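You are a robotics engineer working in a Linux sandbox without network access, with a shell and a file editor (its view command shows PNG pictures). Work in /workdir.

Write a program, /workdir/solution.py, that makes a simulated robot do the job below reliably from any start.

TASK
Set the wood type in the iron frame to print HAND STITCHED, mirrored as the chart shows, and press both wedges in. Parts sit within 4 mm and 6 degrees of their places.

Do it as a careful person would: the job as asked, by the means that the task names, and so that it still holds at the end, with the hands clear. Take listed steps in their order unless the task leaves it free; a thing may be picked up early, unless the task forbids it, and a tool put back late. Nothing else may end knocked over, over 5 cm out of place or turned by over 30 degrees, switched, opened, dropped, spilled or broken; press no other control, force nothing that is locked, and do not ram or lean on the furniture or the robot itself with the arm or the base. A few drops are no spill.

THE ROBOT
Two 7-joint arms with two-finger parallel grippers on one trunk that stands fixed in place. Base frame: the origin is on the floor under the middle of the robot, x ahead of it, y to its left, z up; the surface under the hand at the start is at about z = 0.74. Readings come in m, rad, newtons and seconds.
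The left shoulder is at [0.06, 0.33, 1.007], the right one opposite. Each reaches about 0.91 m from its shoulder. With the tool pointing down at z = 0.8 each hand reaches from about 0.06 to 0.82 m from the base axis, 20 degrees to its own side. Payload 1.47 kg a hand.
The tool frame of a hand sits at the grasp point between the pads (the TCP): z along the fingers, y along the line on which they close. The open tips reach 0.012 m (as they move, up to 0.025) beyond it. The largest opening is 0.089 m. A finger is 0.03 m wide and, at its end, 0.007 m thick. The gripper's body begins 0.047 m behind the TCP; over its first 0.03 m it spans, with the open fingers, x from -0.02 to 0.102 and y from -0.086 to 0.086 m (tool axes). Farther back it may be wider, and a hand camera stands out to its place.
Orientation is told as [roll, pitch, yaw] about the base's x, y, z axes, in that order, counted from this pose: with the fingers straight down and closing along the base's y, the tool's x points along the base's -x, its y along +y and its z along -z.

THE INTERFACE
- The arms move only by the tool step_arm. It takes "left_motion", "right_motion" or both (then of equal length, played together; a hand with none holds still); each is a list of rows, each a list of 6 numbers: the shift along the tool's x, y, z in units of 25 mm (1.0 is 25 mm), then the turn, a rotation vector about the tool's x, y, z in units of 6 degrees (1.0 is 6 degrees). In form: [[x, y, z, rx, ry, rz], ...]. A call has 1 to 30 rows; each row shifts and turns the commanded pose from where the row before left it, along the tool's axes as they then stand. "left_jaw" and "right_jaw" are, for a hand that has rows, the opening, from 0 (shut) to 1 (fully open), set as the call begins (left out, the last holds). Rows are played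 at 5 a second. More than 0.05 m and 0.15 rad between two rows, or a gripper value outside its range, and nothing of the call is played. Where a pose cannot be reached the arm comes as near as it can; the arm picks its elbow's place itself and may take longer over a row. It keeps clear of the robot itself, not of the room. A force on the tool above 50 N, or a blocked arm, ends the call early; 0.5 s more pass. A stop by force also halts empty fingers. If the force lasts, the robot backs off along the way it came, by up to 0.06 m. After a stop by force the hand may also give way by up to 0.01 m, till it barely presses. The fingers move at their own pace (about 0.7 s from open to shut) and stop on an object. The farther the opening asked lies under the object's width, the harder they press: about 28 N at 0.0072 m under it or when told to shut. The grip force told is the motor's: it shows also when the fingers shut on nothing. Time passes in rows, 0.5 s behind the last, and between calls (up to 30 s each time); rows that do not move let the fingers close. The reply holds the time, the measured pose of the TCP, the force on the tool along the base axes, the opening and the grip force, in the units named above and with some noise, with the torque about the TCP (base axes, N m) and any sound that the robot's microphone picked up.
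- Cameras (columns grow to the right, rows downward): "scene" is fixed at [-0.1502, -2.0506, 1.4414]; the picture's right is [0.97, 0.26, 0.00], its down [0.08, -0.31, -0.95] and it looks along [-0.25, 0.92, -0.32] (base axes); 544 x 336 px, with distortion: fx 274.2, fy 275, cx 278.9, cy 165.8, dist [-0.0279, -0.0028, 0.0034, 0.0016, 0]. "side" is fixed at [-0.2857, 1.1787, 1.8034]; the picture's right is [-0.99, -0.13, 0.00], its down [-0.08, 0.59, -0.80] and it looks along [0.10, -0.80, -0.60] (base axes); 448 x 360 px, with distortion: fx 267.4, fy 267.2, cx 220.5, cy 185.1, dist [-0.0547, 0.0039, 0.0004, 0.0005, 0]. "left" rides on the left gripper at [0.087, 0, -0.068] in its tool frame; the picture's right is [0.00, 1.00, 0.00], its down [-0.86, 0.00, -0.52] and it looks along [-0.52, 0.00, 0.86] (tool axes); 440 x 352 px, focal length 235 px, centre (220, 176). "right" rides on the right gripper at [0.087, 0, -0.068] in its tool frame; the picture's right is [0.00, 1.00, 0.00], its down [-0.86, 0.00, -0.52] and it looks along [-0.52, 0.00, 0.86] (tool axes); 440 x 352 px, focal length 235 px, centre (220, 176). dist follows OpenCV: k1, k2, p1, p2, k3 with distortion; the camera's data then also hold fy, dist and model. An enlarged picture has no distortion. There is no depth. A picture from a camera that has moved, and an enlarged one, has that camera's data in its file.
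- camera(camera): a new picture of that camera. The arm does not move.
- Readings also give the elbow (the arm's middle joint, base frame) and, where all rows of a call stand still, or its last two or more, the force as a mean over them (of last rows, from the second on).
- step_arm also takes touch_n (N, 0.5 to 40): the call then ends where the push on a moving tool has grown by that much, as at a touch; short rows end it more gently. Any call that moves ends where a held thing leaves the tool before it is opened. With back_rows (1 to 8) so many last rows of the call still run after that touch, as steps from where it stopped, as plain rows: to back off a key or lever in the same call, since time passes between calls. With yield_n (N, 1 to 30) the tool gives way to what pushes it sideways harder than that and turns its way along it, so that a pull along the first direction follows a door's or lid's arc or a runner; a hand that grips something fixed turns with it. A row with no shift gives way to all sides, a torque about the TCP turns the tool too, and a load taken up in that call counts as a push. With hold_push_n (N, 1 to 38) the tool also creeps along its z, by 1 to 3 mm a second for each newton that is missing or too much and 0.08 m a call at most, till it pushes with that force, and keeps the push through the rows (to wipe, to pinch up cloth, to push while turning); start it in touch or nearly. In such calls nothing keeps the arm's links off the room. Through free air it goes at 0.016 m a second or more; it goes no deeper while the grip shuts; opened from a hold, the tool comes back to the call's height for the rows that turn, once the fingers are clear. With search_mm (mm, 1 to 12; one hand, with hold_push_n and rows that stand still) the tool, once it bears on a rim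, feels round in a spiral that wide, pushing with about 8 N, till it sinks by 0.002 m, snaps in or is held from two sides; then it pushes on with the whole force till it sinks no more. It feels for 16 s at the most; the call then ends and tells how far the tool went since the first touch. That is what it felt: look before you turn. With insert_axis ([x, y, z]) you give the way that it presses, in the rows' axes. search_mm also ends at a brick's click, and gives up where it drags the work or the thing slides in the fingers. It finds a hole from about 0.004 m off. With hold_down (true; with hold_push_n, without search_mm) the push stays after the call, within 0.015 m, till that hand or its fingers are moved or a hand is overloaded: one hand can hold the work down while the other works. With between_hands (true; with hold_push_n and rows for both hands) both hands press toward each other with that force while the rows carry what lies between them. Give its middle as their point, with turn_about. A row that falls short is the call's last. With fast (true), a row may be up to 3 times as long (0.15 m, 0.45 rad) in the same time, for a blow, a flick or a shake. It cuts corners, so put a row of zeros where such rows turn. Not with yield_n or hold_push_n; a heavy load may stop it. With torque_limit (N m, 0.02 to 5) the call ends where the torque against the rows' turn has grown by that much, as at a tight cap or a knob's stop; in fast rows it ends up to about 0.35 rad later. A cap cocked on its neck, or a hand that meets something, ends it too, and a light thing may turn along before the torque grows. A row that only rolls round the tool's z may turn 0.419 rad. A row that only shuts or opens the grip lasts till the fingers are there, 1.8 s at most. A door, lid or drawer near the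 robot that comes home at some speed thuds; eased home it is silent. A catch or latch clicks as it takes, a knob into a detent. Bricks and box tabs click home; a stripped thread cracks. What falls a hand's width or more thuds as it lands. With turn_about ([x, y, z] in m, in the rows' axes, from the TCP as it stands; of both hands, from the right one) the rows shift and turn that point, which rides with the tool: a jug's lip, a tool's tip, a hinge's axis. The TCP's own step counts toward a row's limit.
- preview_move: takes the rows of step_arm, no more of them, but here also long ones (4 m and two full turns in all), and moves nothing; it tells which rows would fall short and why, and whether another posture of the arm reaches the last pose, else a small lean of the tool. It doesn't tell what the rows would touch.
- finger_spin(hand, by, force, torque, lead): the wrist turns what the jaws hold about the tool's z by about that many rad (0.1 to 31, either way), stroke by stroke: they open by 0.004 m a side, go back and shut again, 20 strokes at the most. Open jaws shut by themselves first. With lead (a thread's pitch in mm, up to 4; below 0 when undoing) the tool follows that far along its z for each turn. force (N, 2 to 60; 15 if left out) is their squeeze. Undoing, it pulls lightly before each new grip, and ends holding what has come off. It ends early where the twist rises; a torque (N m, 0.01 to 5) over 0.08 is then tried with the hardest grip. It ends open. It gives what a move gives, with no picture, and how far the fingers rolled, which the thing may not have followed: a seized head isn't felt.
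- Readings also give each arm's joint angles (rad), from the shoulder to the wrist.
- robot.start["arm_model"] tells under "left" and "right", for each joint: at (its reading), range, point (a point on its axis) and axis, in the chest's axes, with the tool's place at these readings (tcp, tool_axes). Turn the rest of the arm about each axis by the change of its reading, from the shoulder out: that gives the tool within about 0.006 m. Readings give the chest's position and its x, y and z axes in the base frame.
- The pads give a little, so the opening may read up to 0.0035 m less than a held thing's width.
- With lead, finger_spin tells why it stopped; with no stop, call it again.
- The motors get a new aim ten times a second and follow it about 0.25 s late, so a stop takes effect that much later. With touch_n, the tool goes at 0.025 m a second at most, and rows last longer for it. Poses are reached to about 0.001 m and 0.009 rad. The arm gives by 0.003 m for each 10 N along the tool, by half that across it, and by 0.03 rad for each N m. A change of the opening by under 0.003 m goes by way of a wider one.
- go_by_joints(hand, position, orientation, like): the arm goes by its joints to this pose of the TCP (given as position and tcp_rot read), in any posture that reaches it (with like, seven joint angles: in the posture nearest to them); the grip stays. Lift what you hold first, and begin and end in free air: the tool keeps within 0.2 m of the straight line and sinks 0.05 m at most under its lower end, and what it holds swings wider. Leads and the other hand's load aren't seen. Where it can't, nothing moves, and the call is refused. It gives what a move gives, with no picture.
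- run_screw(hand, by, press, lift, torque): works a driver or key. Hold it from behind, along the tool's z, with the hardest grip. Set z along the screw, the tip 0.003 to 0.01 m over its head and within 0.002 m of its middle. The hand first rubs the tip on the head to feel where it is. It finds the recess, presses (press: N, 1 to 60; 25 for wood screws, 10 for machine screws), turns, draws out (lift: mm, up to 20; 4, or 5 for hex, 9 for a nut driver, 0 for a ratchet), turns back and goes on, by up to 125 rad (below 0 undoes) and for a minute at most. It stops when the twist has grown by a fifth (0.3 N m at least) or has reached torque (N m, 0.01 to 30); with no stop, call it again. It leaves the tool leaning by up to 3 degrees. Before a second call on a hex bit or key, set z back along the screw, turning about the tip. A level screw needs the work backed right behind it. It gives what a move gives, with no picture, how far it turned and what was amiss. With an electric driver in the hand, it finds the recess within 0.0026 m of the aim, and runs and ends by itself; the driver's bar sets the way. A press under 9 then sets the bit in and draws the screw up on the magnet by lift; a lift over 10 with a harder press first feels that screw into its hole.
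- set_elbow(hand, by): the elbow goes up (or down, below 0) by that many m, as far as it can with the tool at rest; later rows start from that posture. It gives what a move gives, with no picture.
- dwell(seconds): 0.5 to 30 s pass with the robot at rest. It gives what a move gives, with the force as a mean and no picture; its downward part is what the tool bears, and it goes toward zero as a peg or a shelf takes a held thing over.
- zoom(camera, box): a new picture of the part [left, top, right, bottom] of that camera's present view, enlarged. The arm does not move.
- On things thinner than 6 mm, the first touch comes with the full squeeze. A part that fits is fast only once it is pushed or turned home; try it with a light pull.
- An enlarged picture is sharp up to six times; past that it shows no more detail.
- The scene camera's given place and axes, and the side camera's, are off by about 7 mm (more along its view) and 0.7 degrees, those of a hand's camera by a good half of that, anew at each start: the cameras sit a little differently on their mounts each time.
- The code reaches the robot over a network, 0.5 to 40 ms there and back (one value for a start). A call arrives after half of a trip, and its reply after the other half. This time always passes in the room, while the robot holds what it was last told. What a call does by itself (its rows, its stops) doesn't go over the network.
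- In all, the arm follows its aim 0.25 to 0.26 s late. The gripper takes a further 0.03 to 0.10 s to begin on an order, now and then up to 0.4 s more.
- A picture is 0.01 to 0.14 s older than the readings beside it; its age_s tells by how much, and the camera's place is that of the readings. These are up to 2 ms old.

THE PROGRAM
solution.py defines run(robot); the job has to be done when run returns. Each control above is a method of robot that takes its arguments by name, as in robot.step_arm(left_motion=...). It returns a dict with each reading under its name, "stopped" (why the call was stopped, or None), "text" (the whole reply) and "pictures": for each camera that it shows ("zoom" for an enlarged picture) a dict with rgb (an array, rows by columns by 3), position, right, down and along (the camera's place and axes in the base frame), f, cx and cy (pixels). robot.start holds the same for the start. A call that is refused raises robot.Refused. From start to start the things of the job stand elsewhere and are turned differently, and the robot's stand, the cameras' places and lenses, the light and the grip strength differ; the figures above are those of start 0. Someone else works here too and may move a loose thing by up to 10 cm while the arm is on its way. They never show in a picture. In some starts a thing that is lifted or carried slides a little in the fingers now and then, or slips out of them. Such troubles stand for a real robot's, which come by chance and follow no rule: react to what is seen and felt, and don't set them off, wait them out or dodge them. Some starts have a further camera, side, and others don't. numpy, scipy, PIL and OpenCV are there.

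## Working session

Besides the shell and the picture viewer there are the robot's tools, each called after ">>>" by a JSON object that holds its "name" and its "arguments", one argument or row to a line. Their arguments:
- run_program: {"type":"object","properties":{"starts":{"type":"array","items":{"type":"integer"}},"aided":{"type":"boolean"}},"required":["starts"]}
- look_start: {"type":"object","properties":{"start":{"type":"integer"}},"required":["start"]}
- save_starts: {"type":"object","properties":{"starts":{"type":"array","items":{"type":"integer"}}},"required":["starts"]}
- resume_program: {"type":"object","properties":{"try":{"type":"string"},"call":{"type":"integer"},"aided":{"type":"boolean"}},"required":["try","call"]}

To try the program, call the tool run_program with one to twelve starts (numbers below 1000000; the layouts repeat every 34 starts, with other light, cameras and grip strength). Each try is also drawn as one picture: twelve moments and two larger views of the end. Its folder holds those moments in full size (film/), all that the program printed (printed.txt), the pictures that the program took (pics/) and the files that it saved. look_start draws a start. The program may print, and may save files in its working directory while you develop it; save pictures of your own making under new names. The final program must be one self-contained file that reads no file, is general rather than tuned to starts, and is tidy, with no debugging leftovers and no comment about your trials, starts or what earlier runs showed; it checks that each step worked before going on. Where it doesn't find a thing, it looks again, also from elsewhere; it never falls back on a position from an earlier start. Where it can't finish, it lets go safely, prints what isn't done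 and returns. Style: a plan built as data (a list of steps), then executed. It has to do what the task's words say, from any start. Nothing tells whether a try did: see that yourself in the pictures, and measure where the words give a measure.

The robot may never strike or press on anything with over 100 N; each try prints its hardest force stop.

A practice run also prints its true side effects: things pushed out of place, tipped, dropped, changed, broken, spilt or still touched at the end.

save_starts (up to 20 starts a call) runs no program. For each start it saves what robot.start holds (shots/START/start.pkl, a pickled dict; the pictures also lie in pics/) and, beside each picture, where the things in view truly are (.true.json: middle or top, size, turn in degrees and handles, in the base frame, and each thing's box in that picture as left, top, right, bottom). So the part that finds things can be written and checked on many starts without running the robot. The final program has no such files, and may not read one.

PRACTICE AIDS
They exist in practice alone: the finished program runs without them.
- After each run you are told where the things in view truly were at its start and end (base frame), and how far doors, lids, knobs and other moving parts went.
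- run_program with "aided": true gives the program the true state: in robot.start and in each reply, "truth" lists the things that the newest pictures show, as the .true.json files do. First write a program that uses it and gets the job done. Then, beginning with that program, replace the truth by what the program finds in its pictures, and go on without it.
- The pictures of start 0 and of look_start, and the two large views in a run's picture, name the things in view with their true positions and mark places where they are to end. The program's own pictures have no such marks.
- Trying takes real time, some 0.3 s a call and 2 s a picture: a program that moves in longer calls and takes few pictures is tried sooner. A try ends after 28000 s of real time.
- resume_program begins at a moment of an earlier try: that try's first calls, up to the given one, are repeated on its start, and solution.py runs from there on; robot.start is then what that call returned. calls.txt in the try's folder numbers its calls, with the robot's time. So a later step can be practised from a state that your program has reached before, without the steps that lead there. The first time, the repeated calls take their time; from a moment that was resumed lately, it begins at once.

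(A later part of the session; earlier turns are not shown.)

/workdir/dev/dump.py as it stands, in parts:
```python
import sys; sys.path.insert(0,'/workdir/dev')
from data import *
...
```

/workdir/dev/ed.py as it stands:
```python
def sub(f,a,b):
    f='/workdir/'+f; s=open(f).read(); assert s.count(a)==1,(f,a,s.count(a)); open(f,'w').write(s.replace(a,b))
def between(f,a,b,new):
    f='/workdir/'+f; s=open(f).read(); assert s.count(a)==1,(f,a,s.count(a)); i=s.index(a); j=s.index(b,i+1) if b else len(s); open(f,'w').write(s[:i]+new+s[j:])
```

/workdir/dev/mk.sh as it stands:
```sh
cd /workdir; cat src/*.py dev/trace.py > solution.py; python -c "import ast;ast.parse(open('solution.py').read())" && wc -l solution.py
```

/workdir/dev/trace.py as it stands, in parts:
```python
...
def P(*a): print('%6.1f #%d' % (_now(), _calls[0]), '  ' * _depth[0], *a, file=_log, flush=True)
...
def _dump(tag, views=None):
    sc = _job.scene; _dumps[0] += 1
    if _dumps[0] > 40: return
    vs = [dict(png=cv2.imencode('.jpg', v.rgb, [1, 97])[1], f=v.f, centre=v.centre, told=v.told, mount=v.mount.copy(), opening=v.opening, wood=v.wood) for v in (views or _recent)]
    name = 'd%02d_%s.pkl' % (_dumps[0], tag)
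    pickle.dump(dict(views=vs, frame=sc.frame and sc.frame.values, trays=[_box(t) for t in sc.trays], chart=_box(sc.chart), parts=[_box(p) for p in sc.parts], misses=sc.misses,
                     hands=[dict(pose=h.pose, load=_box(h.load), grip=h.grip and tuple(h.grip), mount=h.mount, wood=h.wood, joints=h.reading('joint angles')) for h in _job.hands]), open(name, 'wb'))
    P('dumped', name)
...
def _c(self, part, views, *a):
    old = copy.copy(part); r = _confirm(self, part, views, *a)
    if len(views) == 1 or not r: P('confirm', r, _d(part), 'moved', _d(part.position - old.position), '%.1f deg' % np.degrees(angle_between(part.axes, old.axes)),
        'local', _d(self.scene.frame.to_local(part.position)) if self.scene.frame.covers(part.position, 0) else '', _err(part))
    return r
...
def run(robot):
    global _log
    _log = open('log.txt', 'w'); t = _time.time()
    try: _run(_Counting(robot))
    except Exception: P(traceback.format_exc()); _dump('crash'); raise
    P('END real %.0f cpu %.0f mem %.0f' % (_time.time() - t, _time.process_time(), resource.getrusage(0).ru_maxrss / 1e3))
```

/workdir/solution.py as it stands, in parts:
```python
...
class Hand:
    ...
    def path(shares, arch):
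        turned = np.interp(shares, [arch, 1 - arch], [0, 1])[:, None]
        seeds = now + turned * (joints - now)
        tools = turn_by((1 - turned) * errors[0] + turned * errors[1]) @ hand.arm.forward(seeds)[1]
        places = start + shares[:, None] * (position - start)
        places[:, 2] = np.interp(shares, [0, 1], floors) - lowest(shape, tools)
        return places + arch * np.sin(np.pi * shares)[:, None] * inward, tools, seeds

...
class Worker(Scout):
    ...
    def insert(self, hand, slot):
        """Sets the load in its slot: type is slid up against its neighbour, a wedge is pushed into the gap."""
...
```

>>> {"name": "run_program", "arguments": {
  "starts": [0,27,10,12,18,33],
  "aided": true
}}

```text
start 0: the program crashed; ended at 98 s after 251 calls; force stops 0; side effects: none; picture: runs/015_start0/film.png
truly, at the start (base frame, m): iron type frame middle [0.499, 0.008, 0.748], turned -93.0 degrees; letter h block middle [0.407, 0.068, 0.752], turned 45.0 degrees; letter a block middle [0.378, 0.392, 0.752], turned -168.0 degrees; letter n block middle [0.39, -0.069, 0.752], turned 75.0 degrees; letter d block middle [0.627, 0.038, 0.752], turned -67.0 degrees; sprig block middle [0.654, -0.079, 0.752], turned 121.0 degrees; letter s block middle [0.519, -0.045, 0.763], turned -88.0 degrees; letter t block middle [0.522, -0.351, 0.768], turned 149.0 degrees; letter i block middle [0.623, 0.31, 0.768], turned 100.0 degrees; letter t block middle [0.384, -0.112, 0.752], turned -139.0 degrees; letter c block middle [0.544, 0.165, 0.768], turned 0.0 degrees; letter h block middle [0.475, 0.033, 0.763], turned 86.0 degrees; letter e block middle [0.616, 0.235, 0.768], turned 135.0 degrees; letter d block middle [0.464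, -0.138, 0.752], turned -98.0 degrees; brass wedge middle [0.632, -0.303, 0.773], turned 57.0 degrees; brass wedge middle [0.366, -0.392, 0.773], turned 13.0 degrees
truly, at the end (base frame, m): iron type frame middle [0.499, 0.008, 0.748], turned -93.0 degrees; letter h block middle [0.407, 0.068, 0.752], turned 45.0 degrees; letter a block middle [0.378, 0.392, 0.752], turned -168.0 degrees; letter n block middle [0.39, -0.069, 0.752], turned 75.0 degrees; letter d block middle [0.627, 0.038, 0.752], turned -67.0 degrees; sprig block middle [0.654, -0.079, 0.752], turned 121.0 degrees; letter s block middle [0.519, -0.045, 0.763], turned -88.0 degrees; letter t block middle [0.522, -0.351, 0.768], turned 149.0 degrees; letter i block middle [0.623, 0.31, 0.768], turned 100.0 degrees; letter t block middle [0.384, -0.112, 0.752], turned -139.0 degrees; letter c block middle [0.544, 0.165, 0.768], turned 0.0 degrees; letter h block middle [0.475, 0.033, 0.763], turned 86.0 degrees; letter e block middle [0.616, 0.235, 0.768], turned 135.0 degrees; letter d block middle [0.464, -0.138, 0.752], turned -98.0 degrees; brass wedge middle [0.632, -0.303, 0.773], turned 57.0 degrees; brass wedge middle [0.366, -0.392, 0.773], turned 13.0 degrees
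Traceback (most recent call last):
  File "solution.py", line 2305, in run
    try: _run(_Counting(robot))
         ~~~~^^^^^^^^^^^^^^^^^^
  File "solution.py", line 2158, in run
    undone = list(itertools.dropwhile(job.perform, plan))
  File "solution.py", line 2278, in _pf
    P('STEP', step.title); r = _perform(self, step)
                               ~~~~~~~~^^^^^^^^^^^^
  File "solution.py", line 2123, in perform
    if step.action(self):
       ~~~~~~~~~~~^^^^^^
  File "solution.py", line 2037, in look_over
    self.survey()
    ~~~~~~~~~~~^^
  File "solution.py", line 2202, in g
    try: r = f(self, *a, **k)
             ~^^^^^^^^^^^^^^^
  File "solution.py", line 1730, in survey
    self.puzzles = self.take_stock(views + close, frame.position, EVERYWHERE)[:8]
                   ~~~~~~~~~~~~~~~^^^^^^^^^^^^^^^^^^^^^^^^^^^^^^^^^^^^^^^^^^^
  File "solution.py", line 2202, in g
    try: r = f(self, *a, **k)
             ~^^^^^^^^^^^^^^^
  File "solution.py", line 1808, in take_stock
    if (wanted(block.position) and rests(block, scene.boxes(), 4 * MM) and self.confirm(block, views)
                                                                           ~~~~~~~~~~~~^^^^^^^^^^^^^^
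  File "solution.py", line 2228, in _c
    'local', _d(self.scene.frame.to_local(part.position)) if self.scene.frame.covers(part.position, 0) else '', _err(part))
                                                                                                                ~~~~^^^^^^
  File "solution.py", line 2240, in _err
    t = _true(p)
  File "solution.py", line 2236, in _true
    key = {'sprig': 'sprig block', 'wedge': 'brass wedge'}.get(p.name, 'letter %s block' % p.name.lower())
                                                                                           ^^^^^^^^^^^^
AttributeError: 'NoneType' object has no attribute 'lower'

start 27: the program crashed; ended at 100 s after 251 calls; force stops 0; side effects: none; picture: runs/015_start27/film.png
truly, at the start (base frame, m): iron type frame middle [0.699, -0.089, 0.748], turned -95.0 degrees; letter h block middle [0.629, -0.058, 0.758], turned 51.0 degrees; letter a block middle [0.708, 0.268, 0.768], turned 20.0 degrees; letter n block middle [0.614, -0.483, 0.752], turned 180.0 degrees; letter d block middle [0.742, 0.048, 0.752], turned -66.0 degrees; sprig block middle [0.586, -0.127, 0.752], turned -96.0 degrees; letter s block middle [0.426, -0.269, 0.752], turned 53.0 degrees; letter t block middle [0.517, -0.165, 0.752], turned 170.0 degrees; letter i block middle [0.726, 0.221, 0.768], turned 67.0 degrees; letter t block middle [0.524, -0.092, 0.752], turned 132.0 degrees; letter c block middle [0.426, 0.186, 0.752], turned 168.0 degrees; letter h block middle [0.468, 0.033, 0.752], turned -49.0 degrees; letter e block middle [0.778, -0.067, 0.752], turned 76.0 degrees; letter d block middle [0.558, 0.051, 0.752], turned 9.0 degrees; brass wedge middle [0.561, -0.431, 0.773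], turned -79.0 degrees; brass wedge middle [0.44, -0.213, 0.757], turned 1.0 degrees
truly, at the end (base frame, m): iron type frame middle [0.699, -0.089, 0.748], turned -95.0 degrees; letter h block middle [0.629, -0.058, 0.758], turned 51.0 degrees; letter a block middle [0.708, 0.268, 0.768], turned 20.0 degrees; letter n block middle [0.614, -0.483, 0.752], turned 180.0 degrees; letter d block middle [0.742, 0.048, 0.752], turned -66.0 degrees; sprig block middle [0.586, -0.127, 0.752], turned -96.0 degrees; letter t block middle [0.517, -0.165, 0.752], turned 170.0 degrees; letter i block middle [0.726, 0.221, 0.768], turned 67.0 degrees; letter t block middle [0.524, -0.092, 0.752], turned 132.0 degrees; letter c block middle [0.426, 0.186, 0.752], turned 168.0 degrees; letter e block middle [0.778, -0.067, 0.752], turned 76.0 degrees; letter d block middle [0.558, 0.051, 0.752], turned 9.0 degrees; brass wedge middle [0.561, -0.431, 0.773], turned -79.0 degrees; letter l block middle [0.68, -0.275, 0.768], turned -90.0 degrees; wedge parts board middle [0.595, -0.345, 0.75], turned -90.0 degrees; type chart middle [0.935, 0.01, 0.873], turned -79.0 degrees
Traceback (most recent call last):
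  File "solution.py", line 2305, in run
    try: _run(_Counting(robot))
         ~~~~^^^^^^^^^^^^^^^^^^
  File "solution.py", line 2158, in run
    undone = list(itertools.dropwhile(job.perform, plan))
  File "solution.py", line 2278, in _pf
    P('STEP', step.title); r = _perform(self, step)
                               ~~~~~~~~^^^^^^^^^^^^
  File "solution.py", line 2123, in perform
    if step.action(self):
       ~~~~~~~~~~~^^^^^^
  File "solution.py", line 2037, in look_over
    self.survey()
    ~~~~~~~~~~~^^
  File "solution.py", line 2202, in g
    try: r = f(self, *a, **k)
             ~^^^^^^^^^^^^^^^
  File "solution.py", line 1730, in survey
    self.puzzles = self.take_stock(views + close, frame.position, EVERYWHERE)[:8]
                   ~~~~~~~~~~~~~~~^^^^^^^^^^^^^^^^^^^^^^^^^^^^^^^^^^^^^^^^^^^
  File "solution.py", line 2202, in g
    try: r = f(self, *a, **k)
             ~^^^^^^^^^^^^^^^
  File "solution.py", line 1808, in take_stock
    if (wanted(block.position) and rests(block, scene.boxes(), 4 * MM) and self.confirm(block, views)
                                                                           ~~~~~~~~~~~~^^^^^^^^^^^^^^
  File "solution.py", line 2228, in _c
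    'local', _d(self.scene.frame.to_local(part.position)) if self.scene.frame.covers(part.position, 0) else '', _err(part))
                                                                                                                ~~~~^^^^^^
  File "solution.py", line 2240, in _err
    t = _true(p)
  File "solution.py", line 2236, in _true
    key = {'sprig': 'sprig block', 'wedge': 'brass wedge'}.get(p.name, 'letter %s block' % p.name.lower())
                                                                                           ^^^^^^^^^^^^
AttributeError: 'NoneType' object has no attribute 'lower'

start 10: the program crashed; ended at 102 s after 251 calls; force stops 0; side effects: none; picture: runs/015_start10/film.png
truly, at the start (base frame, m): iron type frame middle [0.643, 0.062, 0.748], turned -89.0 degrees; letter h block middle [0.473, 0.291, 0.752], turned -174.0 degrees; letter a block middle [0.459, 0.447, 0.75], turned -28.0 degrees; letter n block middle [0.805, -0.147, 0.768], turned -169.0 degrees; letter d block middle [0.617, 0.275, 0.768], turned -18.0 degrees; sprig block middle [0.741, -0.006, 0.752], turned 123.0 degrees; letter s block middle [0.473, -0.065, 0.752], turned -76.0 degrees; letter t block middle [0.554, -0.04, 0.752], turned -29.0 degrees; letter i block middle [0.62, 0.156, 0.769], turned 106.0 degrees; letter t block middle [0.667, 0.035, 0.764], turned -64.0 degrees; letter c block middle [0.553, 0.11, 0.752], turned 32.0 degrees; letter h block middle [0.483, 0.353, 0.752], turned 129.0 degrees; letter e block middle [0.764, 0.304, 0.768], turned -54.0 degrees; letter d block middle [0.621, 0.044, 0.761], turned -1.0 degrees; brass wedge middle [0.518, 0.002, 0.757], turned 178.0 degrees; brass wedge middle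 [0.481, -0.027, 0.757], turned 17.0 degrees
truly, at the end (base frame, m): iron type frame middle [0.643, 0.062, 0.748], turned -89.0 degrees; letter h block middle [0.473, 0.291, 0.752], turned -174.0 degrees; letter a block middle [0.459, 0.447, 0.75], turned -28.0 degrees; letter n block middle [0.805, -0.147, 0.768], turned -169.0 degrees; letter d block middle [0.617, 0.275, 0.768], turned -18.0 degrees; sprig block middle [0.741, -0.006, 0.752], turned 123.0 degrees; letter s block middle [0.473, -0.065, 0.752], turned -76.0 degrees; letter t block middle [0.554, -0.04, 0.752], turned -29.0 degrees; letter i block middle [0.62, 0.156, 0.769], turned 106.0 degrees; letter t block middle [0.667, 0.035, 0.764], turned -64.0 degrees; letter c block middle [0.553, 0.11, 0.752], turned 32.0 degrees; letter h block middle [0.483, 0.353, 0.752], turned 129.0 degrees; letter e block middle [0.764, 0.304, 0.768], turned -54.0 degrees; letter d block middle [0.621, 0.044, 0.761], turned -1.0 degrees; brass wedge middle [0.518, 0.002, 0.757], turned 178.0 degrees; brass wedge middle [0.481, -0.027, 0.757], turned 17.0 degrees
Traceback (most recent call last):
  File "solution.py", line 2305, in run
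    try: _run(_Counting(robot))
         ~~~~^^^^^^^^^^^^^^^^^^
  File "solution.py", line 2158, in run
    undone = list(itertools.dropwhile(job.perform, plan))
  File "solution.py", line 2278, in _pf
    P('STEP', step.title); r = _perform(self, step)
                               ~~~~~~~~^^^^^^^^^^^^
  File "solution.py", line 2123, in perform
    if step.action(self):
       ~~~~~~~~~~~^^^^^^
  File "solution.py", line 2037, in look_over
    self.survey()
    ~~~~~~~~~~~^^
  File "solution.py", line 2202, in g
    try: r = f(self, *a, **k)
             ~^^^^^^^^^^^^^^^
  File "solution.py", line 1730, in survey
    self.puzzles = self.take_stock(views + close, frame.position, EVERYWHERE)[:8]
                   ~~~~~~~~~~~~~~~^^^^^^^^^^^^^^^^^^^^^^^^^^^^^^^^^^^^^^^^^^^
  File "solution.py", line 2202, in g
    try: r = f(self, *a, **k)
             ~^^^^^^^^^^^^^^^
  File "solution.py", line 1808, in take_stock
    if (wanted(block.position) and rests(block, scene.boxes(), 4 * MM) and self.confirm(block, views)
                                                                           ~~~~~~~~~~~~^^^^^^^^^^^^^^
  File "solution.py", line 2228, in _c
    'local', _d(self.scene.frame.to_local(part.position)) if self.scene.frame.covers(part.position, 0) else '', _err(part))
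                                                                                                                ~~~~^^^^^^
  File "solution.py", line 2240, in _err
    t = _true(p)
  File "solution.py", line 2236, in _true
    key = {'sprig': 'sprig block', 'wedge': 'brass wedge'}.get(p.name, 'letter %s block' % p.name.lower())
                                                                                           ^^^^^^^^^^^^
AttributeError: 'NoneType' object has no attribute 'lower'

start 12: the program crashed; ended at 103 s after 251 calls; force stops 0; side effects: none; picture: runs/015_start12/film.png
truly, at the start (base frame, m): iron type frame middle [0.587, -0.013, 0.748], turned -83.0 degrees; letter h block middle [0.701, 0.31, 0.768], turned -173.0 degrees; letter a block middle [0.478, 0.324, 0.768], turned -129.0 degrees; letter n block middle [0.604, 0.049, 0.763], turned -88.0 degrees; letter d block middle [0.708, 0.194, 0.768], turned -170.0 degrees; sprig block middle [0.743, -0.063, 0.752], turned -148.0 degrees; letter s block middle [0.618, -0.327, 0.768], turned -100.0 degrees; letter t block middle [0.512, -0.33, 0.768], turned 82.0 degrees; letter i block middle [0.651, 0.118, 0.752], turned -109.0 degrees; letter t block middle [0.5, -0.215, 0.768], turned 71.0 degrees; letter c block middle [0.559, 0.278, 0.768], turned 171.0 degrees; letter h block middle [0.541, -0.145, 0.752], turned 57.0 degrees; letter e block middle [0.561, 0.004, 0.759], turned -167.0 degrees; letter d block middle [0.543, 0.409, 0.752], turned 83.0 degrees; brass wedge middle [0.741, -0.25, 0.773], turned 58.0 degrees; brass wedge middle [0.595, -0.449, 0.748], turned 134.0 degrees
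truly, at the end (base frame, m): iron type frame middle [0.587, -0.013, 0.748], turned -83.0 degrees; letter h block middle [0.701, 0.31, 0.768], turned -173.0 degrees; letter a block middle [0.478, 0.324, 0.768], turned -129.0 degrees; letter n block middle [0.604, 0.049, 0.763], turned -88.0 degrees; letter d block middle [0.708, 0.194, 0.768], turned -170.0 degrees; sprig block middle [0.743, -0.063, 0.752], turned -148.0 degrees; letter s block middle [0.618, -0.327, 0.768], turned -100.0 degrees; letter t block middle [0.512, -0.33, 0.768], turned 82.0 degrees; letter i block middle [0.651, 0.118, 0.752], turned -109.0 degrees; letter t block middle [0.5, -0.215, 0.768], turned 71.0 degrees; letter c block middle [0.559, 0.278, 0.768], turned 171.0 degrees; letter h block middle [0.541, -0.145, 0.752], turned 57.0 degrees; letter e block middle [0.561, 0.004, 0.759], turned -167.0 degrees; letter d block middle [0.543, 0.409, 0.752], turned 83.0 degrees; brass wedge middle [0.741, -0.25, 0.773], turned 58.0 degrees; brass wedge middle [0.595, -0.449, 0.748], turned 134.0 degrees
Traceback (most recent call last):
  File "solution.py", line 2305, in run
    try: _run(_Counting(robot))
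         ~~~~^^^^^^^^^^^^^^^^^^
  File "solution.py", line 2158, in run
    undone = list(itertools.dropwhile(job.perform, plan))
  File "solution.py", line 2278, in _pf
    P('STEP', step.title); r = _perform(self, step)
                               ~~~~~~~~^^^^^^^^^^^^
  File "solution.py", line 2123, in perform
    if step.action(self):
       ~~~~~~~~~~~^^^^^^
  File "solution.py", line 2037, in look_over
    self.survey()
    ~~~~~~~~~~~^^
  File "solution.py", line 2202, in g
    try: r = f(self, *a, **k)
             ~^^^^^^^^^^^^^^^
  File "solution.py", line 1730, in survey
    self.puzzles = self.take_stock(views + close, frame.position, EVERYWHERE)[:8]
                   ~~~~~~~~~~~~~~~^^^^^^^^^^^^^^^^^^^^^^^^^^^^^^^^^^^^^^^^^^^
  File "solution.py", line 2202, in g
    try: r = f(self, *a, **k)
             ~^^^^^^^^^^^^^^^
  File "solution.py", line 1808, in take_stock
    if (wanted(block.position) and rests(block, scene.boxes(), 4 * MM) and self.confirm(block, views)
                                                                           ~~~~~~~~~~~~^^^^^^^^^^^^^^
  File "solution.py", line 2228, in _c
    'local', _d(self.scene.frame.to_local(part.position)) if self.scene.frame.covers(part.position, 0) else '', _err(part))
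                                                                                                                ~~~~^^^^^^
  File "solution.py", line 2240, in _err
    t = _true(p)
  File "solution.py", line 2236, in _true
    key = {'sprig': 'sprig block', 'wedge': 'brass wedge'}.get(p.name, 'letter %s block' % p.name.lower())
                                                                                           ^^^^^^^^^^^^
AttributeError: 'NoneType' object has no attribute 'lower'

start 18: the program crashed; ended at 101 s after 251 calls; force stops 0; side effects: none; picture: runs/015_start18/film.png
truly, at the start (base frame, m): iron type frame middle [0.584, 0.024, 0.748], turned -84.0 degrees; letter h block middle [0.373, 0.317, 0.752], turned 89.0 degrees; letter a block middle [0.653, 0.295, 0.768], turned -124.0 degrees; letter n block middle [0.683, -0.24, 0.768], turned -119.0 degrees; letter d block middle [0.536, 0.159, 0.752], turned 134.0 degrees; sprig block middle [0.409, -0.389, 0.752], turned -22.0 degrees; letter s block middle [0.555, 0.042, 0.764], turned 96.0 degrees; letter t block middle [0.626, -0.116, 0.749], turned 28.0 degrees; letter i block middle [0.455, 0.119, 0.752], turned -123.0 degrees; letter t block middle [0.548, -0.4, 0.752], turned -88.0 degrees; letter c block middle [0.528, 0.086, 0.769], turned 121.0 degrees; letter h block middle [0.62, 0.095, 0.769], turned 121.0 degrees; letter e block middle [0.62, 0.159, 0.752], turned -110.0 degrees; letter d block middle [0.45, 0.02, 0.752], turned -92.0 degrees; brass wedge middle [0.61, -0.001, 0.77], turned 42.0 degrees; brass wedge middle [0.598, -0.337, 0.773], turned -168.0 degrees
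truly, at the end (base frame, m): iron type frame middle [0.584, 0.024, 0.748], turned -84.0 degrees; letter h block middle [0.373, 0.317, 0.752], turned 89.0 degrees; letter n block middle [0.683, -0.24, 0.768], turned -119.0 degrees; letter d block middle [0.536, 0.159, 0.752], turned 134.0 degrees; sprig block middle [0.409, -0.389, 0.752], turned -22.0 degrees; letter s block middle [0.555, 0.042, 0.764], turned 96.0 degrees; letter t block middle [0.626, -0.116, 0.749], turned 28.0 degrees; letter i block middle [0.455, 0.119, 0.752], turned -123.0 degrees; letter t block middle [0.548, -0.4, 0.752], turned -88.0 degrees; letter c block middle [0.528, 0.086, 0.769], turned 121.0 degrees; letter h block middle [0.62, 0.095, 0.769], turned 121.0 degrees; letter e block middle [0.62, 0.159, 0.752], turned -110.0 degrees; letter d block middle [0.45, 0.02, 0.752], turned -92.0 degrees; brass wedge middle [0.61, -0.001, 0.77], turned 42.0 degrees; brass wedge middle [0.598, -0.337, 0.773], turned -168.0 degrees; letter l block middle [0.643, -0.182, 0.768], turned -91.0 degrees
Traceback (most recent call last):
  File "solution.py", line 2305, in run
    try: _run(_Counting(robot))
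         ~~~~^^^^^^^^^^^^^^^^^^
  File "solution.py", line 2158, in run
    undone = list(itertools.dropwhile(job.perform, plan))
  File "solution.py", line 2278, in _pf
    P('STEP', step.title); r = _perform(self, step)
                               ~~~~~~~~^^^^^^^^^^^^
  File "solution.py", line 2123, in perform
    if step.action(self):
       ~~~~~~~~~~~^^^^^^
  File "solution.py", line 2037, in look_over
    self.survey()
    ~~~~~~~~~~~^^
  File "solution.py", line 2202, in g
    try: r = f(self, *a, **k)
             ~^^^^^^^^^^^^^^^
  File "solution.py", line 1730, in survey
    self.puzzles = self.take_stock(views + close, frame.position, EVERYWHERE)[:8]
                   ~~~~~~~~~~~~~~~^^^^^^^^^^^^^^^^^^^^^^^^^^^^^^^^^^^^^^^^^^^
  File "solution.py", line 2202, in g
    try: r = f(self, *a, **k)
             ~^^^^^^^^^^^^^^^
  File "solution.py", line 1808, in take_stock
    if (wanted(block.position) and rests(block, scene.boxes(), 4 * MM) and self.confirm(block, views)
                                                                           ~~~~~~~~~~~~^^^^^^^^^^^^^^
  File "solution.py", line 2228, in _c
    'local', _d(self.scene.frame.to_local(part.position)) if self.scene.frame.covers(part.position, 0) else '', _err(part))
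                                                                                                                ~~~~^^^^^^
  File "solution.py", line 2240, in _err
    t = _true(p)
  File "solution.py", line 2236, in _true
    key = {'sprig': 'sprig block', 'wedge': 'brass wedge'}.get(p.name, 'letter %s block' % p.name.lower())
                                                                                           ^^^^^^^^^^^^
AttributeError: 'NoneType' object has no attribute 'lower'

start 33: the program crashed; ended at 99 s after 251 calls; force stops 0; side effects: none; picture: runs/015_start33/film.png
truly, at the start (base frame, m): iron type frame middle [0.528, 0.066, 0.748], turned 123.0 degrees; letter h block middle [0.771, 0.35, 0.752], turned -146.0 degrees; letter a block middle [0.573, 0.198, 0.752], turned 62.0 degrees; letter n block middle [0.473, -0.231, 0.768], turned 119.0 degrees; letter d block middle [0.692, 0.303, 0.768], turned -15.0 degrees; sprig block middle [0.539, 0.136, 0.769], turned -36.0 degrees; letter s block middle [0.526, 0.064, 0.769], turned 172.0 degrees; letter t block middle [0.574, 0.034, 0.759], turned 38.0 degrees; letter i block middle [0.565, 0.318, 0.768], turned -62.0 degrees; letter t block middle [0.64, 0.015, 0.752], turned -139.0 degrees; letter c block middle [0.772, 0.056, 0.752], turned -31.0 degrees; letter h block middle [0.617, 0.115, 0.752], turned 139.0 degrees; letter e block middle [0.53, 0.02, 0.763], turned -60.0 degrees; letter d block middle [0.676, 0.057, 0.752], turned -12.0 degrees; brass wedge middle [0.586, -0.226, 0.773], turned 117.0 degrees; brass wedge middle [0.567, -0.338, 0.757], turned 27.0 degrees
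truly, at the end (base frame, m): iron type frame middle [0.528, 0.066, 0.748], turned 123.0 degrees; letter h block middle [0.771, 0.35, 0.752], turned -146.0 degrees; letter a block middle [0.573, 0.198, 0.752], turned 62.0 degrees; letter n block middle [0.473, -0.231, 0.768], turned 119.0 degrees; letter d block middle [0.692, 0.303, 0.768], turned -15.0 degrees; sprig block middle [0.539, 0.136, 0.769], turned -36.0 degrees; letter s block middle [0.526, 0.064, 0.769], turned 172.0 degrees; letter t block middle [0.574, 0.034, 0.759], turned 38.0 degrees; letter i block middle [0.565, 0.318, 0.768], turned -62.0 degrees; letter t block middle [0.64, 0.015, 0.752], turned -139.0 degrees; letter c block middle [0.772, 0.056, 0.752], turned -31.0 degrees; letter h block middle [0.617, 0.115, 0.752], turned 139.0 degrees; letter e block middle [0.53, 0.02, 0.763], turned -60.0 degrees; letter d block middle [0.676, 0.057, 0.752], turned -12.0 degrees; brass wedge middle [0.586, -0.226, 0.773], turned 117.0 degrees; brass wedge middle [0.567, -0.338, 0.757], turned 27.0 degrees
Traceback (most recent call last):
  File "solution.py", line 2305, in run
    try: _run(_Counting(robot))
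         ~~~~^^^^^^^^^^^^^^^^^^
  File "solution.py", line 2158, in run
    undone = list(itertools.dropwhile(job.perform, plan))
  File "solution.py", line 2278, in _pf
    P('STEP', step.title); r = _perform(self, step)
                               ~~~~~~~~^^^^^^^^^^^^
  File "solution.py", line 2123, in perform
    if step.action(self):
       ~~~~~~~~~~~^^^^^^
  File "solution.py", line 2037, in look_over
    self.survey()
    ~~~~~~~~~~~^^
  File "solution.py", line 2202, in g
    try: r = f(self, *a, **k)
             ~^^^^^^^^^^^^^^^
  File "solution.py", line 1730, in survey
    self.puzzles = self.take_stock(views + close, frame.position, EVERYWHERE)[:8]
                   ~~~~~~~~~~~~~~~^^^^^^^^^^^^^^^^^^^^^^^^^^^^^^^^^^^^^^^^^^^
  File "solution.py", line 2202, in g
    try: r = f(self, *a, **k)
             ~^^^^^^^^^^^^^^^
  File "solution.py", line 1808, in take_stock
    if (wanted(block.position) and rests(block, scene.boxes(), 4 * MM) and self.confirm(block, views)
                                                                           ~~~~~~~~~~~~^^^^^^^^^^^^^^
  File "solution.py", line 2228, in _c
    'local', _d(self.scene.frame.to_local(part.position)) if self.scene.frame.covers(part.position, 0) else '', _err(part))
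                                                                                                                ~~~~^^^^^^
  File "solution.py", line 2240, in _err
    t = _true(p)
  File "solution.py", line 2236, in _true
    key = {'sprig': 'sprig block', 'wedge': 'brass wedge'}.get(p.name, 'letter %s block' % p.name.lower())
                                                                                           ^^^^^^^^^^^^
AttributeError: 'NoneType' object has no attribute 'lower'
```

```bash
cd /workdir && cat > /tmp/e.py <<'E'
import sys; sys.path.insert(0,'/workdir/dev')
from ed import *
sub('dev/trace.py',"    if len(views) == 1 or not r: P(","    if old.name and (len(views) == 1 or not r): P(")
sub('dev/trace.py',"    except Exception: P(traceback.format_exc()); _dump('crash'); raise","    except Exception as e: P(traceback.format_exc()); _dump('crash'); print('CRASH', repr(e))")
E
python /tmp/e.py; sh dev/mk.sh; rm -rf runs/015*; python -m pyflakes solution.py 2>&1 | head
```

```text
2307 solution.py
python3.13: No module named pyflakes
```

>>> {"name": "run_program", "arguments": {
  "starts": [0,27,10,12,18,33],
  "aided": true
}}

```text
start 0: the program ran to its end; ended at 906 s after 850 calls; force stops 0; side effects: none; picture: runs/016_start0/film.png
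truly, at the start (base frame, m): iron type frame middle [0.499, 0.008, 0.748], turned -93.0 degrees; letter h block middle [0.407, 0.068, 0.752], turned 45.0 degrees; letter a block middle [0.378, 0.392, 0.752], turned -168.0 degrees; letter n block middle [0.39, -0.069, 0.752], turned 75.0 degrees; letter d block middle [0.627, 0.038, 0.752], turned -67.0 degrees; sprig block middle [0.654, -0.079, 0.752], turned 121.0 degrees; letter s block middle [0.519, -0.045, 0.763], turned -88.0 degrees; letter t block middle [0.522, -0.351, 0.768], turned 149.0 degrees; letter i block middle [0.623, 0.31, 0.768], turned 100.0 degrees; letter t block middle [0.384, -0.112, 0.752], turned -139.0 degrees; letter c block middle [0.544, 0.165, 0.768], turned 0.0 degrees; letter h block middle [0.475, 0.033, 0.763], turned 86.0 degrees; letter e block middle [0.616, 0.235, 0.768], turned 135.0 degrees; letter d block middle [0.464, -0.138, 0.752], turned -98.0 degrees; brass wedge middle [0.632, -0.303, 0.773], turned 57.0 degrees; brass wedge middle [0.366, -0.392, 0.773], turned 13.0 degrees
truly, at the end (base frame, m): iron type frame middle [0.497, 0.008, 0.748], turned -94.0 degrees; letter h block middle [0.475, 0.024, 0.759], turned -94.0 degrees; letter a block middle [0.518, -0.04, 0.759], turned -94.0 degrees; letter n block middle [0.52, -0.02, 0.759], turned -94.0 degrees; letter d block middle [0.477, 0.059, 0.759], turned -94.0 degrees; sprig block middle [0.523, 0.037, 0.759], turned -94.0 degrees; letter s block middle [0.468, -0.06, 0.759], turned -94.0 degrees; letter t block middle [0.472, -0.014, 0.759], turned -94.0 degrees; letter i block middle [0.471, -0.028, 0.759], turned -94.0 degrees; letter t block middle [0.469, -0.043, 0.759], turned -94.0 degrees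; letter c block middle [0.473, 0.004, 0.759], turned -94.0 degrees; letter h block middle [0.517, -0.061, 0.759], turned -94.0 degrees; letter e block middle [0.476, 0.042, 0.759], turned -94.0 degrees; letter d block middle [0.521, -0.001, 0.759], turned -94.0 degrees; brass wedge middle [0.526, 0.076, 0.764], turned 86.0 degrees; brass wedge middle [0.478, 0.079, 0.764], turned 86.0 degrees
While trying to set S (place 1 from the right in the front row): S does not rest as it was put
While trying to set E (place 7 from the right in the front row): E does not rest as it was put
The type is set and both wedges are pressed in.

start 27: the program ran to its end; ended at 984 s after 902 calls; force stops 0; side effects: none; picture: runs/016_start27/film.png
truly, at the start (base frame, m): iron type frame middle [0.699, -0.089, 0.748], turned -95.0 degrees; letter h block middle [0.629, -0.058, 0.758], turned 51.0 degrees; letter a block middle [0.708, 0.268, 0.768], turned 20.0 degrees; letter n block middle [0.614, -0.483, 0.752], turned 180.0 degrees; letter d block middle [0.742, 0.048, 0.752], turned -66.0 degrees; sprig block middle [0.586, -0.127, 0.752], turned -96.0 degrees; letter s block middle [0.426, -0.269, 0.752], turned 53.0 degrees; letter t block middle [0.517, -0.165, 0.752], turned 170.0 degrees; letter i block middle [0.726, 0.221, 0.768], turned 67.0 degrees; letter t block middle [0.524, -0.092, 0.752], turned 132.0 degrees; letter c block middle [0.426, 0.186, 0.752], turned 168.0 degrees; letter h block middle [0.468, 0.033, 0.752], turned -49.0 degrees; letter e block middle [0.778, -0.067, 0.752], turned 76.0 degrees; letter d block middle [0.558, 0.051, 0.752], turned 9.0 degrees; brass wedge middle [0.561, -0.431, 0.773], turned -79.0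 degrees; brass wedge middle [0.44, -0.213, 0.757], turned 1.0 degrees
truly, at the end (base frame, m): iron type frame middle [0.699, -0.089, 0.748], turned -95.0 degrees; letter h block middle [0.717, -0.158, 0.759], turned -95.0 degrees; letter a block middle [0.718, -0.138, 0.759], turned -95.0 degrees; letter n block middle [0.72, -0.118, 0.759], turned -95.0 degrees; letter d block middle [0.68, -0.036, 0.759], turned -95.0 degrees; sprig block middle [0.725, -0.06, 0.759], turned -95.0 degrees; letter s block middle [0.669, -0.156, 0.759], turned -95.0 degrees; letter t block middle [0.67, -0.139, 0.759], turned -95.0 degrees; letter i block middle [0.672, -0.125, 0.759], turned -95.0 degrees; letter t block middle [0.673, -0.11, 0.759], turned -95.0 degrees; letter c block middle [0.674, -0.092, 0.759], turned -95.0 degrees; letter h block middle [0.676, -0.073, 0.759], turned -95.0 degrees; letter e block middle [0.678, -0.054, 0.759], turned -95.0 degrees; letter d block middle [0.722, -0.099, 0.759], turned -95.0 degrees; wedge parts board middle [0.596, -0.346, 0.75], turned -90.0 degrees; letter r block middle [0.681, -0.416, 0.768], turned -90.0 degrees
While trying to set A (place 2 from the right in the back row): the fingers stopped 0 mm apart, which does not fit A
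While trying to set E (place 7 from the right in the front row): it found no way there; nothing moved
The type is set and both wedges are pressed in.

start 10: the program ran to its end; ended at 991 s after 926 calls; force stops 0; side effects: none; picture: runs/016_start10/film.png
truly, at the start (base frame, m): iron type frame middle [0.643, 0.062, 0.748], turned -89.0 degrees; letter h block middle [0.473, 0.291, 0.752], turned -174.0 degrees; letter a block middle [0.459, 0.447, 0.75], turned -28.0 degrees; letter n block middle [0.805, -0.147, 0.768], turned -169.0 degrees; letter d block middle [0.617, 0.275, 0.768], turned -18.0 degrees; sprig block middle [0.741, -0.006, 0.752], turned 123.0 degrees; letter s block middle [0.473, -0.065, 0.752], turned -76.0 degrees; letter t block middle [0.554, -0.04, 0.752], turned -29.0 degrees; letter i block middle [0.62, 0.156, 0.769], turned 106.0 degrees; letter t block middle [0.667, 0.035, 0.764], turned -64.0 degrees; letter c block middle [0.553, 0.11, 0.752], turned 32.0 degrees; letter h block middle [0.483, 0.353, 0.752], turned 129.0 degrees; letter e block middle [0.764, 0.304, 0.768], turned -54.0 degrees; letter d block middle [0.621, 0.044, 0.761], turned -1.0 degrees; brass wedge middle [0.518, 0.002, 0.757], turned 178.0 degrees; brass wedge middle [0.481, -0.027, 0.757], turned 17.0 degrees
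truly, at the end (base frame, m): iron type frame middle [0.642, 0.062, 0.748], turned -89.0 degrees; letter h block middle [0.668, -0.005, 0.759], turned -89.0 degrees; letter a block middle [0.667, 0.016, 0.759], turned -89.0 degrees; letter n block middle [0.667, 0.036, 0.759], turned -89.0 degrees; letter d block middle [0.618, 0.112, 0.759], turned -89.0 degrees; sprig block middle [0.666, 0.094, 0.759], turned -89.0 degrees; letter s block middle [0.62, -0.008, 0.759], turned -89.0 degrees; letter t block middle [0.618, 0.039, 0.759], turned -89.0 degrees; letter i block middle [0.619, 0.024, 0.759], turned -89.0 degrees; letter t block middle [0.619, 0.01, 0.759], turned -89.0 degrees; letter c block middle [0.618, 0.056, 0.759], turned -89.0 degrees; letter h block middle [0.619, 0.076, 0.759], turned -89.0 degrees; letter e block middle [0.618, 0.095, 0.759], turned -89.0 degrees; letter d block middle [0.667, 0.055, 0.759], turned -89.0 degrees; brass wedge middle [0.617, 0.132, 0.764], turned -89.0 degrees; brass wedge middle [0.665, 0.132, 0.764], turned 91.0 degrees
While trying to set N (place 3 from the right in the back row): the fingers stopped 0 mm apart, which does not fit N
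The type is set and both wedges are pressed in.

start 12: the program ran to its end; ended at 1702 s after 1954 calls; force stops 0; side effects: none; picture: runs/016_start12/film.png
truly, at the start (base frame, m): iron type frame middle [0.587, -0.013, 0.748], turned -83.0 degrees; letter h block middle [0.701, 0.31, 0.768], turned -173.0 degrees; letter a block middle [0.478, 0.324, 0.768], turned -129.0 degrees; letter n block middle [0.604, 0.049, 0.763], turned -88.0 degrees; letter d block middle [0.708, 0.194, 0.768], turned -170.0 degrees; sprig block middle [0.743, -0.063, 0.752], turned -148.0 degrees; letter s block middle [0.618, -0.327, 0.768], turned -100.0 degrees; letter t block middle [0.512, -0.33, 0.768], turned 82.0 degrees; letter i block middle [0.651, 0.118, 0.752], turned -109.0 degrees; letter t block middle [0.5, -0.215, 0.768], turned 71.0 degrees; letter c block middle [0.559, 0.278, 0.768], turned 171.0 degrees; letter h block middle [0.541, -0.145, 0.752], turned 57.0 degrees; letter e block middle [0.561, 0.004, 0.759], turned -167.0 degrees; letter d block middle [0.543, 0.409, 0.752], turned 83.0 degrees; brass wedge middle [0.741, -0.25, 0.773], turned 58.0 degrees; brass wedge middle [0.595, -0.449, 0.748], turned 134.0 degrees
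truly, at the end (base frame, m): iron type frame middle [0.587, -0.013, 0.748], turned -83.0 degrees; letter h block middle [0.619, -0.078, 0.759], turned -83.0 degrees; letter a block middle [0.617, -0.057, 0.759], turned -83.0 degrees; letter n block middle [0.615, -0.037, 0.759], turned -83.0 degrees; letter d block middle [0.612, -0.018, 0.759], turned -83.0 degrees; sprig block middle [0.607, 0.021, 0.759], turned -83.0 degrees; letter s block middle [0.571, -0.085, 0.759], turned -83.0 degrees; letter t block middle [0.569, -0.068, 0.759], turned -83.0 degrees; letter i block middle [0.568, -0.054, 0.759], turned -84.0 degrees; letter t block middle [0.566, -0.039, 0.759], turned -84.0 degrees; letter c block middle [0.564, -0.022, 0.759], turned -84.0 degrees; letter h block middle [0.562, -0.002, 0.759], turned -84.0 degrees; letter e block middle [0.56, 0.017, 0.759], turned -84.0 degrees; letter d block middle [0.558, 0.035, 0.759], turned -83.0 degrees; brass wedge middle [0.603, 0.059, 0.764], turned 97.0 degrees; brass wedge middle [0.595, -0.449, 0.748], turned 134.0 degrees
While trying to set sprig (place 5 from the right in the back row): the load slipped out
CRASH RuntimeError('dev abort')

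start 18: the program ran to its end; ended at 963 s after 875 calls; force stops 0; side effects: none; picture: runs/016_start18/film.png
truly, at the start (base frame, m): iron type frame middle [0.584, 0.024, 0.748], turned -84.0 degrees; letter h block middle [0.373, 0.317, 0.752], turned 89.0 degrees; letter a block middle [0.653, 0.295, 0.768], turned -124.0 degrees; letter n block middle [0.683, -0.24, 0.768], turned -119.0 degrees; letter d block middle [0.536, 0.159, 0.752], turned 134.0 degrees; sprig block middle [0.409, -0.389, 0.752], turned -22.0 degrees; letter s block middle [0.555, 0.042, 0.764], turned 96.0 degrees; letter t block middle [0.626, -0.116, 0.749], turned 28.0 degrees; letter i block middle [0.455, 0.119, 0.752], turned -123.0 degrees; letter t block middle [0.548, -0.4, 0.752], turned -88.0 degrees; letter c block middle [0.528, 0.086, 0.769], turned 121.0 degrees; letter h block middle [0.62, 0.095, 0.769], turned 121.0 degrees; letter e block middle [0.62, 0.159, 0.752], turned -110.0 degrees; letter d block middle [0.45, 0.02, 0.752], turned -92.0 degrees; brass wedge middle [0.61, -0.001, 0.77], turned 42.0 degrees; brass wedge middle [0.598, -0.337, 0.773], turned -168.0 degrees
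truly, at the end (base frame, m): iron type frame middle [0.584, 0.024, 0.748], turned -84.0 degrees; letter h block middle [0.558, 0.035, 0.759], turned -84.0 degrees; letter a block middle [0.612, -0.02, 0.759], turned -83.0 degrees; letter n block middle [0.61, 0.0, 0.759], turned -83.0 degrees; letter d block middle [0.554, 0.071, 0.759], turned -84.0 degrees; sprig block middle [0.604, 0.058, 0.759], turned -84.0 degrees; letter s block middle [0.567, -0.048, 0.759], turned -84.0 degrees; letter t block middle [0.562, -0.002, 0.759], turned -84.0 degrees; letter i block middle [0.564, -0.017, 0.759], turned -84.0 degrees; letter t block middle [0.565, -0.031, 0.759], turned -84.0 degrees; letter c block middle [0.561, 0.016, 0.759], turned -84.0 degrees; letter h block middle [0.614, -0.041, 0.759], turned -83.0 degrees; letter e block middle [0.556, 0.054, 0.759], turned -84.0 degrees; letter d block middle [0.609, 0.02, 0.759], turned -84.0 degrees; brass wedge middle [0.6, 0.096, 0.764], turned -85.0 degrees; brass wedge middle [0.552, 0.09, 0.764], turned -84.0 degrees
While trying to set H (place 6 from the right in the front row): H met something on its way down
While trying to set D (place 8 from the right in the front row): D does not rest as it was put
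The type is set and both wedges are pressed in.

start 33: the program ran to its end; ended at 815 s after 770 calls; force stops 0; side effects: none; picture: runs/016_start33/film.png
truly, at the start (base frame, m): iron type frame middle [0.528, 0.066, 0.748], turned 123.0 degrees; letter h block middle [0.771, 0.35, 0.752], turned -146.0 degrees; letter a block middle [0.573, 0.198, 0.752], turned 62.0 degrees; letter n block middle [0.473, -0.231, 0.768], turned 119.0 degrees; letter d block middle [0.692, 0.303, 0.768], turned -15.0 degrees; sprig block middle [0.539, 0.136, 0.769], turned -36.0 degrees; letter s block middle [0.526, 0.064, 0.769], turned 172.0 degrees; letter t block middle [0.574, 0.034, 0.759], turned 38.0 degrees; letter i block middle [0.565, 0.318, 0.768], turned -62.0 degrees; letter t block middle [0.64, 0.015, 0.752], turned -139.0 degrees; letter c block middle [0.772, 0.056, 0.752], turned -31.0 degrees; letter h block middle [0.617, 0.115, 0.752], turned 139.0 degrees; letter e block middle [0.53, 0.02, 0.763], turned -60.0 degrees; letter d block middle [0.676, 0.057, 0.752], turned -12.0 degrees; brass wedge middle [0.586, -0.226, 0.773], turned 117.0 degrees; brass wedge middle [0.567, -0.338, 0.757], turned 27.0 degrees
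truly, at the end (base frame, m): iron type frame middle [0.528, 0.066, 0.748], turned 123.0 degrees; letter h block middle [0.555, 0.067, 0.759], turned 123.0 degrees; letter a block middle [0.482, 0.092, 0.759], turned 123.0 degrees; letter n block middle [0.493, 0.076, 0.759], turned 123.0 degrees; letter d block middle [0.575, 0.037, 0.759], turned 123.0 degrees; sprig block middle [0.524, 0.027, 0.759], turned 123.0 degrees; letter s block middle [0.51, 0.137, 0.759], turned 123.0 degrees; letter t block middle [0.519, 0.123, 0.759], turned 123.0 degrees; letter i block middle [0.527, 0.111, 0.759], turned 123.0 degrees; letter t block middle [0.535, 0.099, 0.759], turned 123.0 degrees; letter c block middle [0.545, 0.084, 0.759], turned 123.0 degrees; letter h block middle [0.471, 0.11, 0.759], turned 123.0 degrees; letter e block middle [0.565, 0.052, 0.759], turned 123.0 degrees; letter d block middle [0.503, 0.059, 0.759], turned 123.0 degrees; brass wedge middle [0.545, -0.005, 0.764], turned 123.0 degrees; brass wedge middle [0.586, 0.021, 0.764], turned 123.0 degrees
While trying to clear the frame: E met something on its way down
The type is set and both wedges are pressed in.
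```

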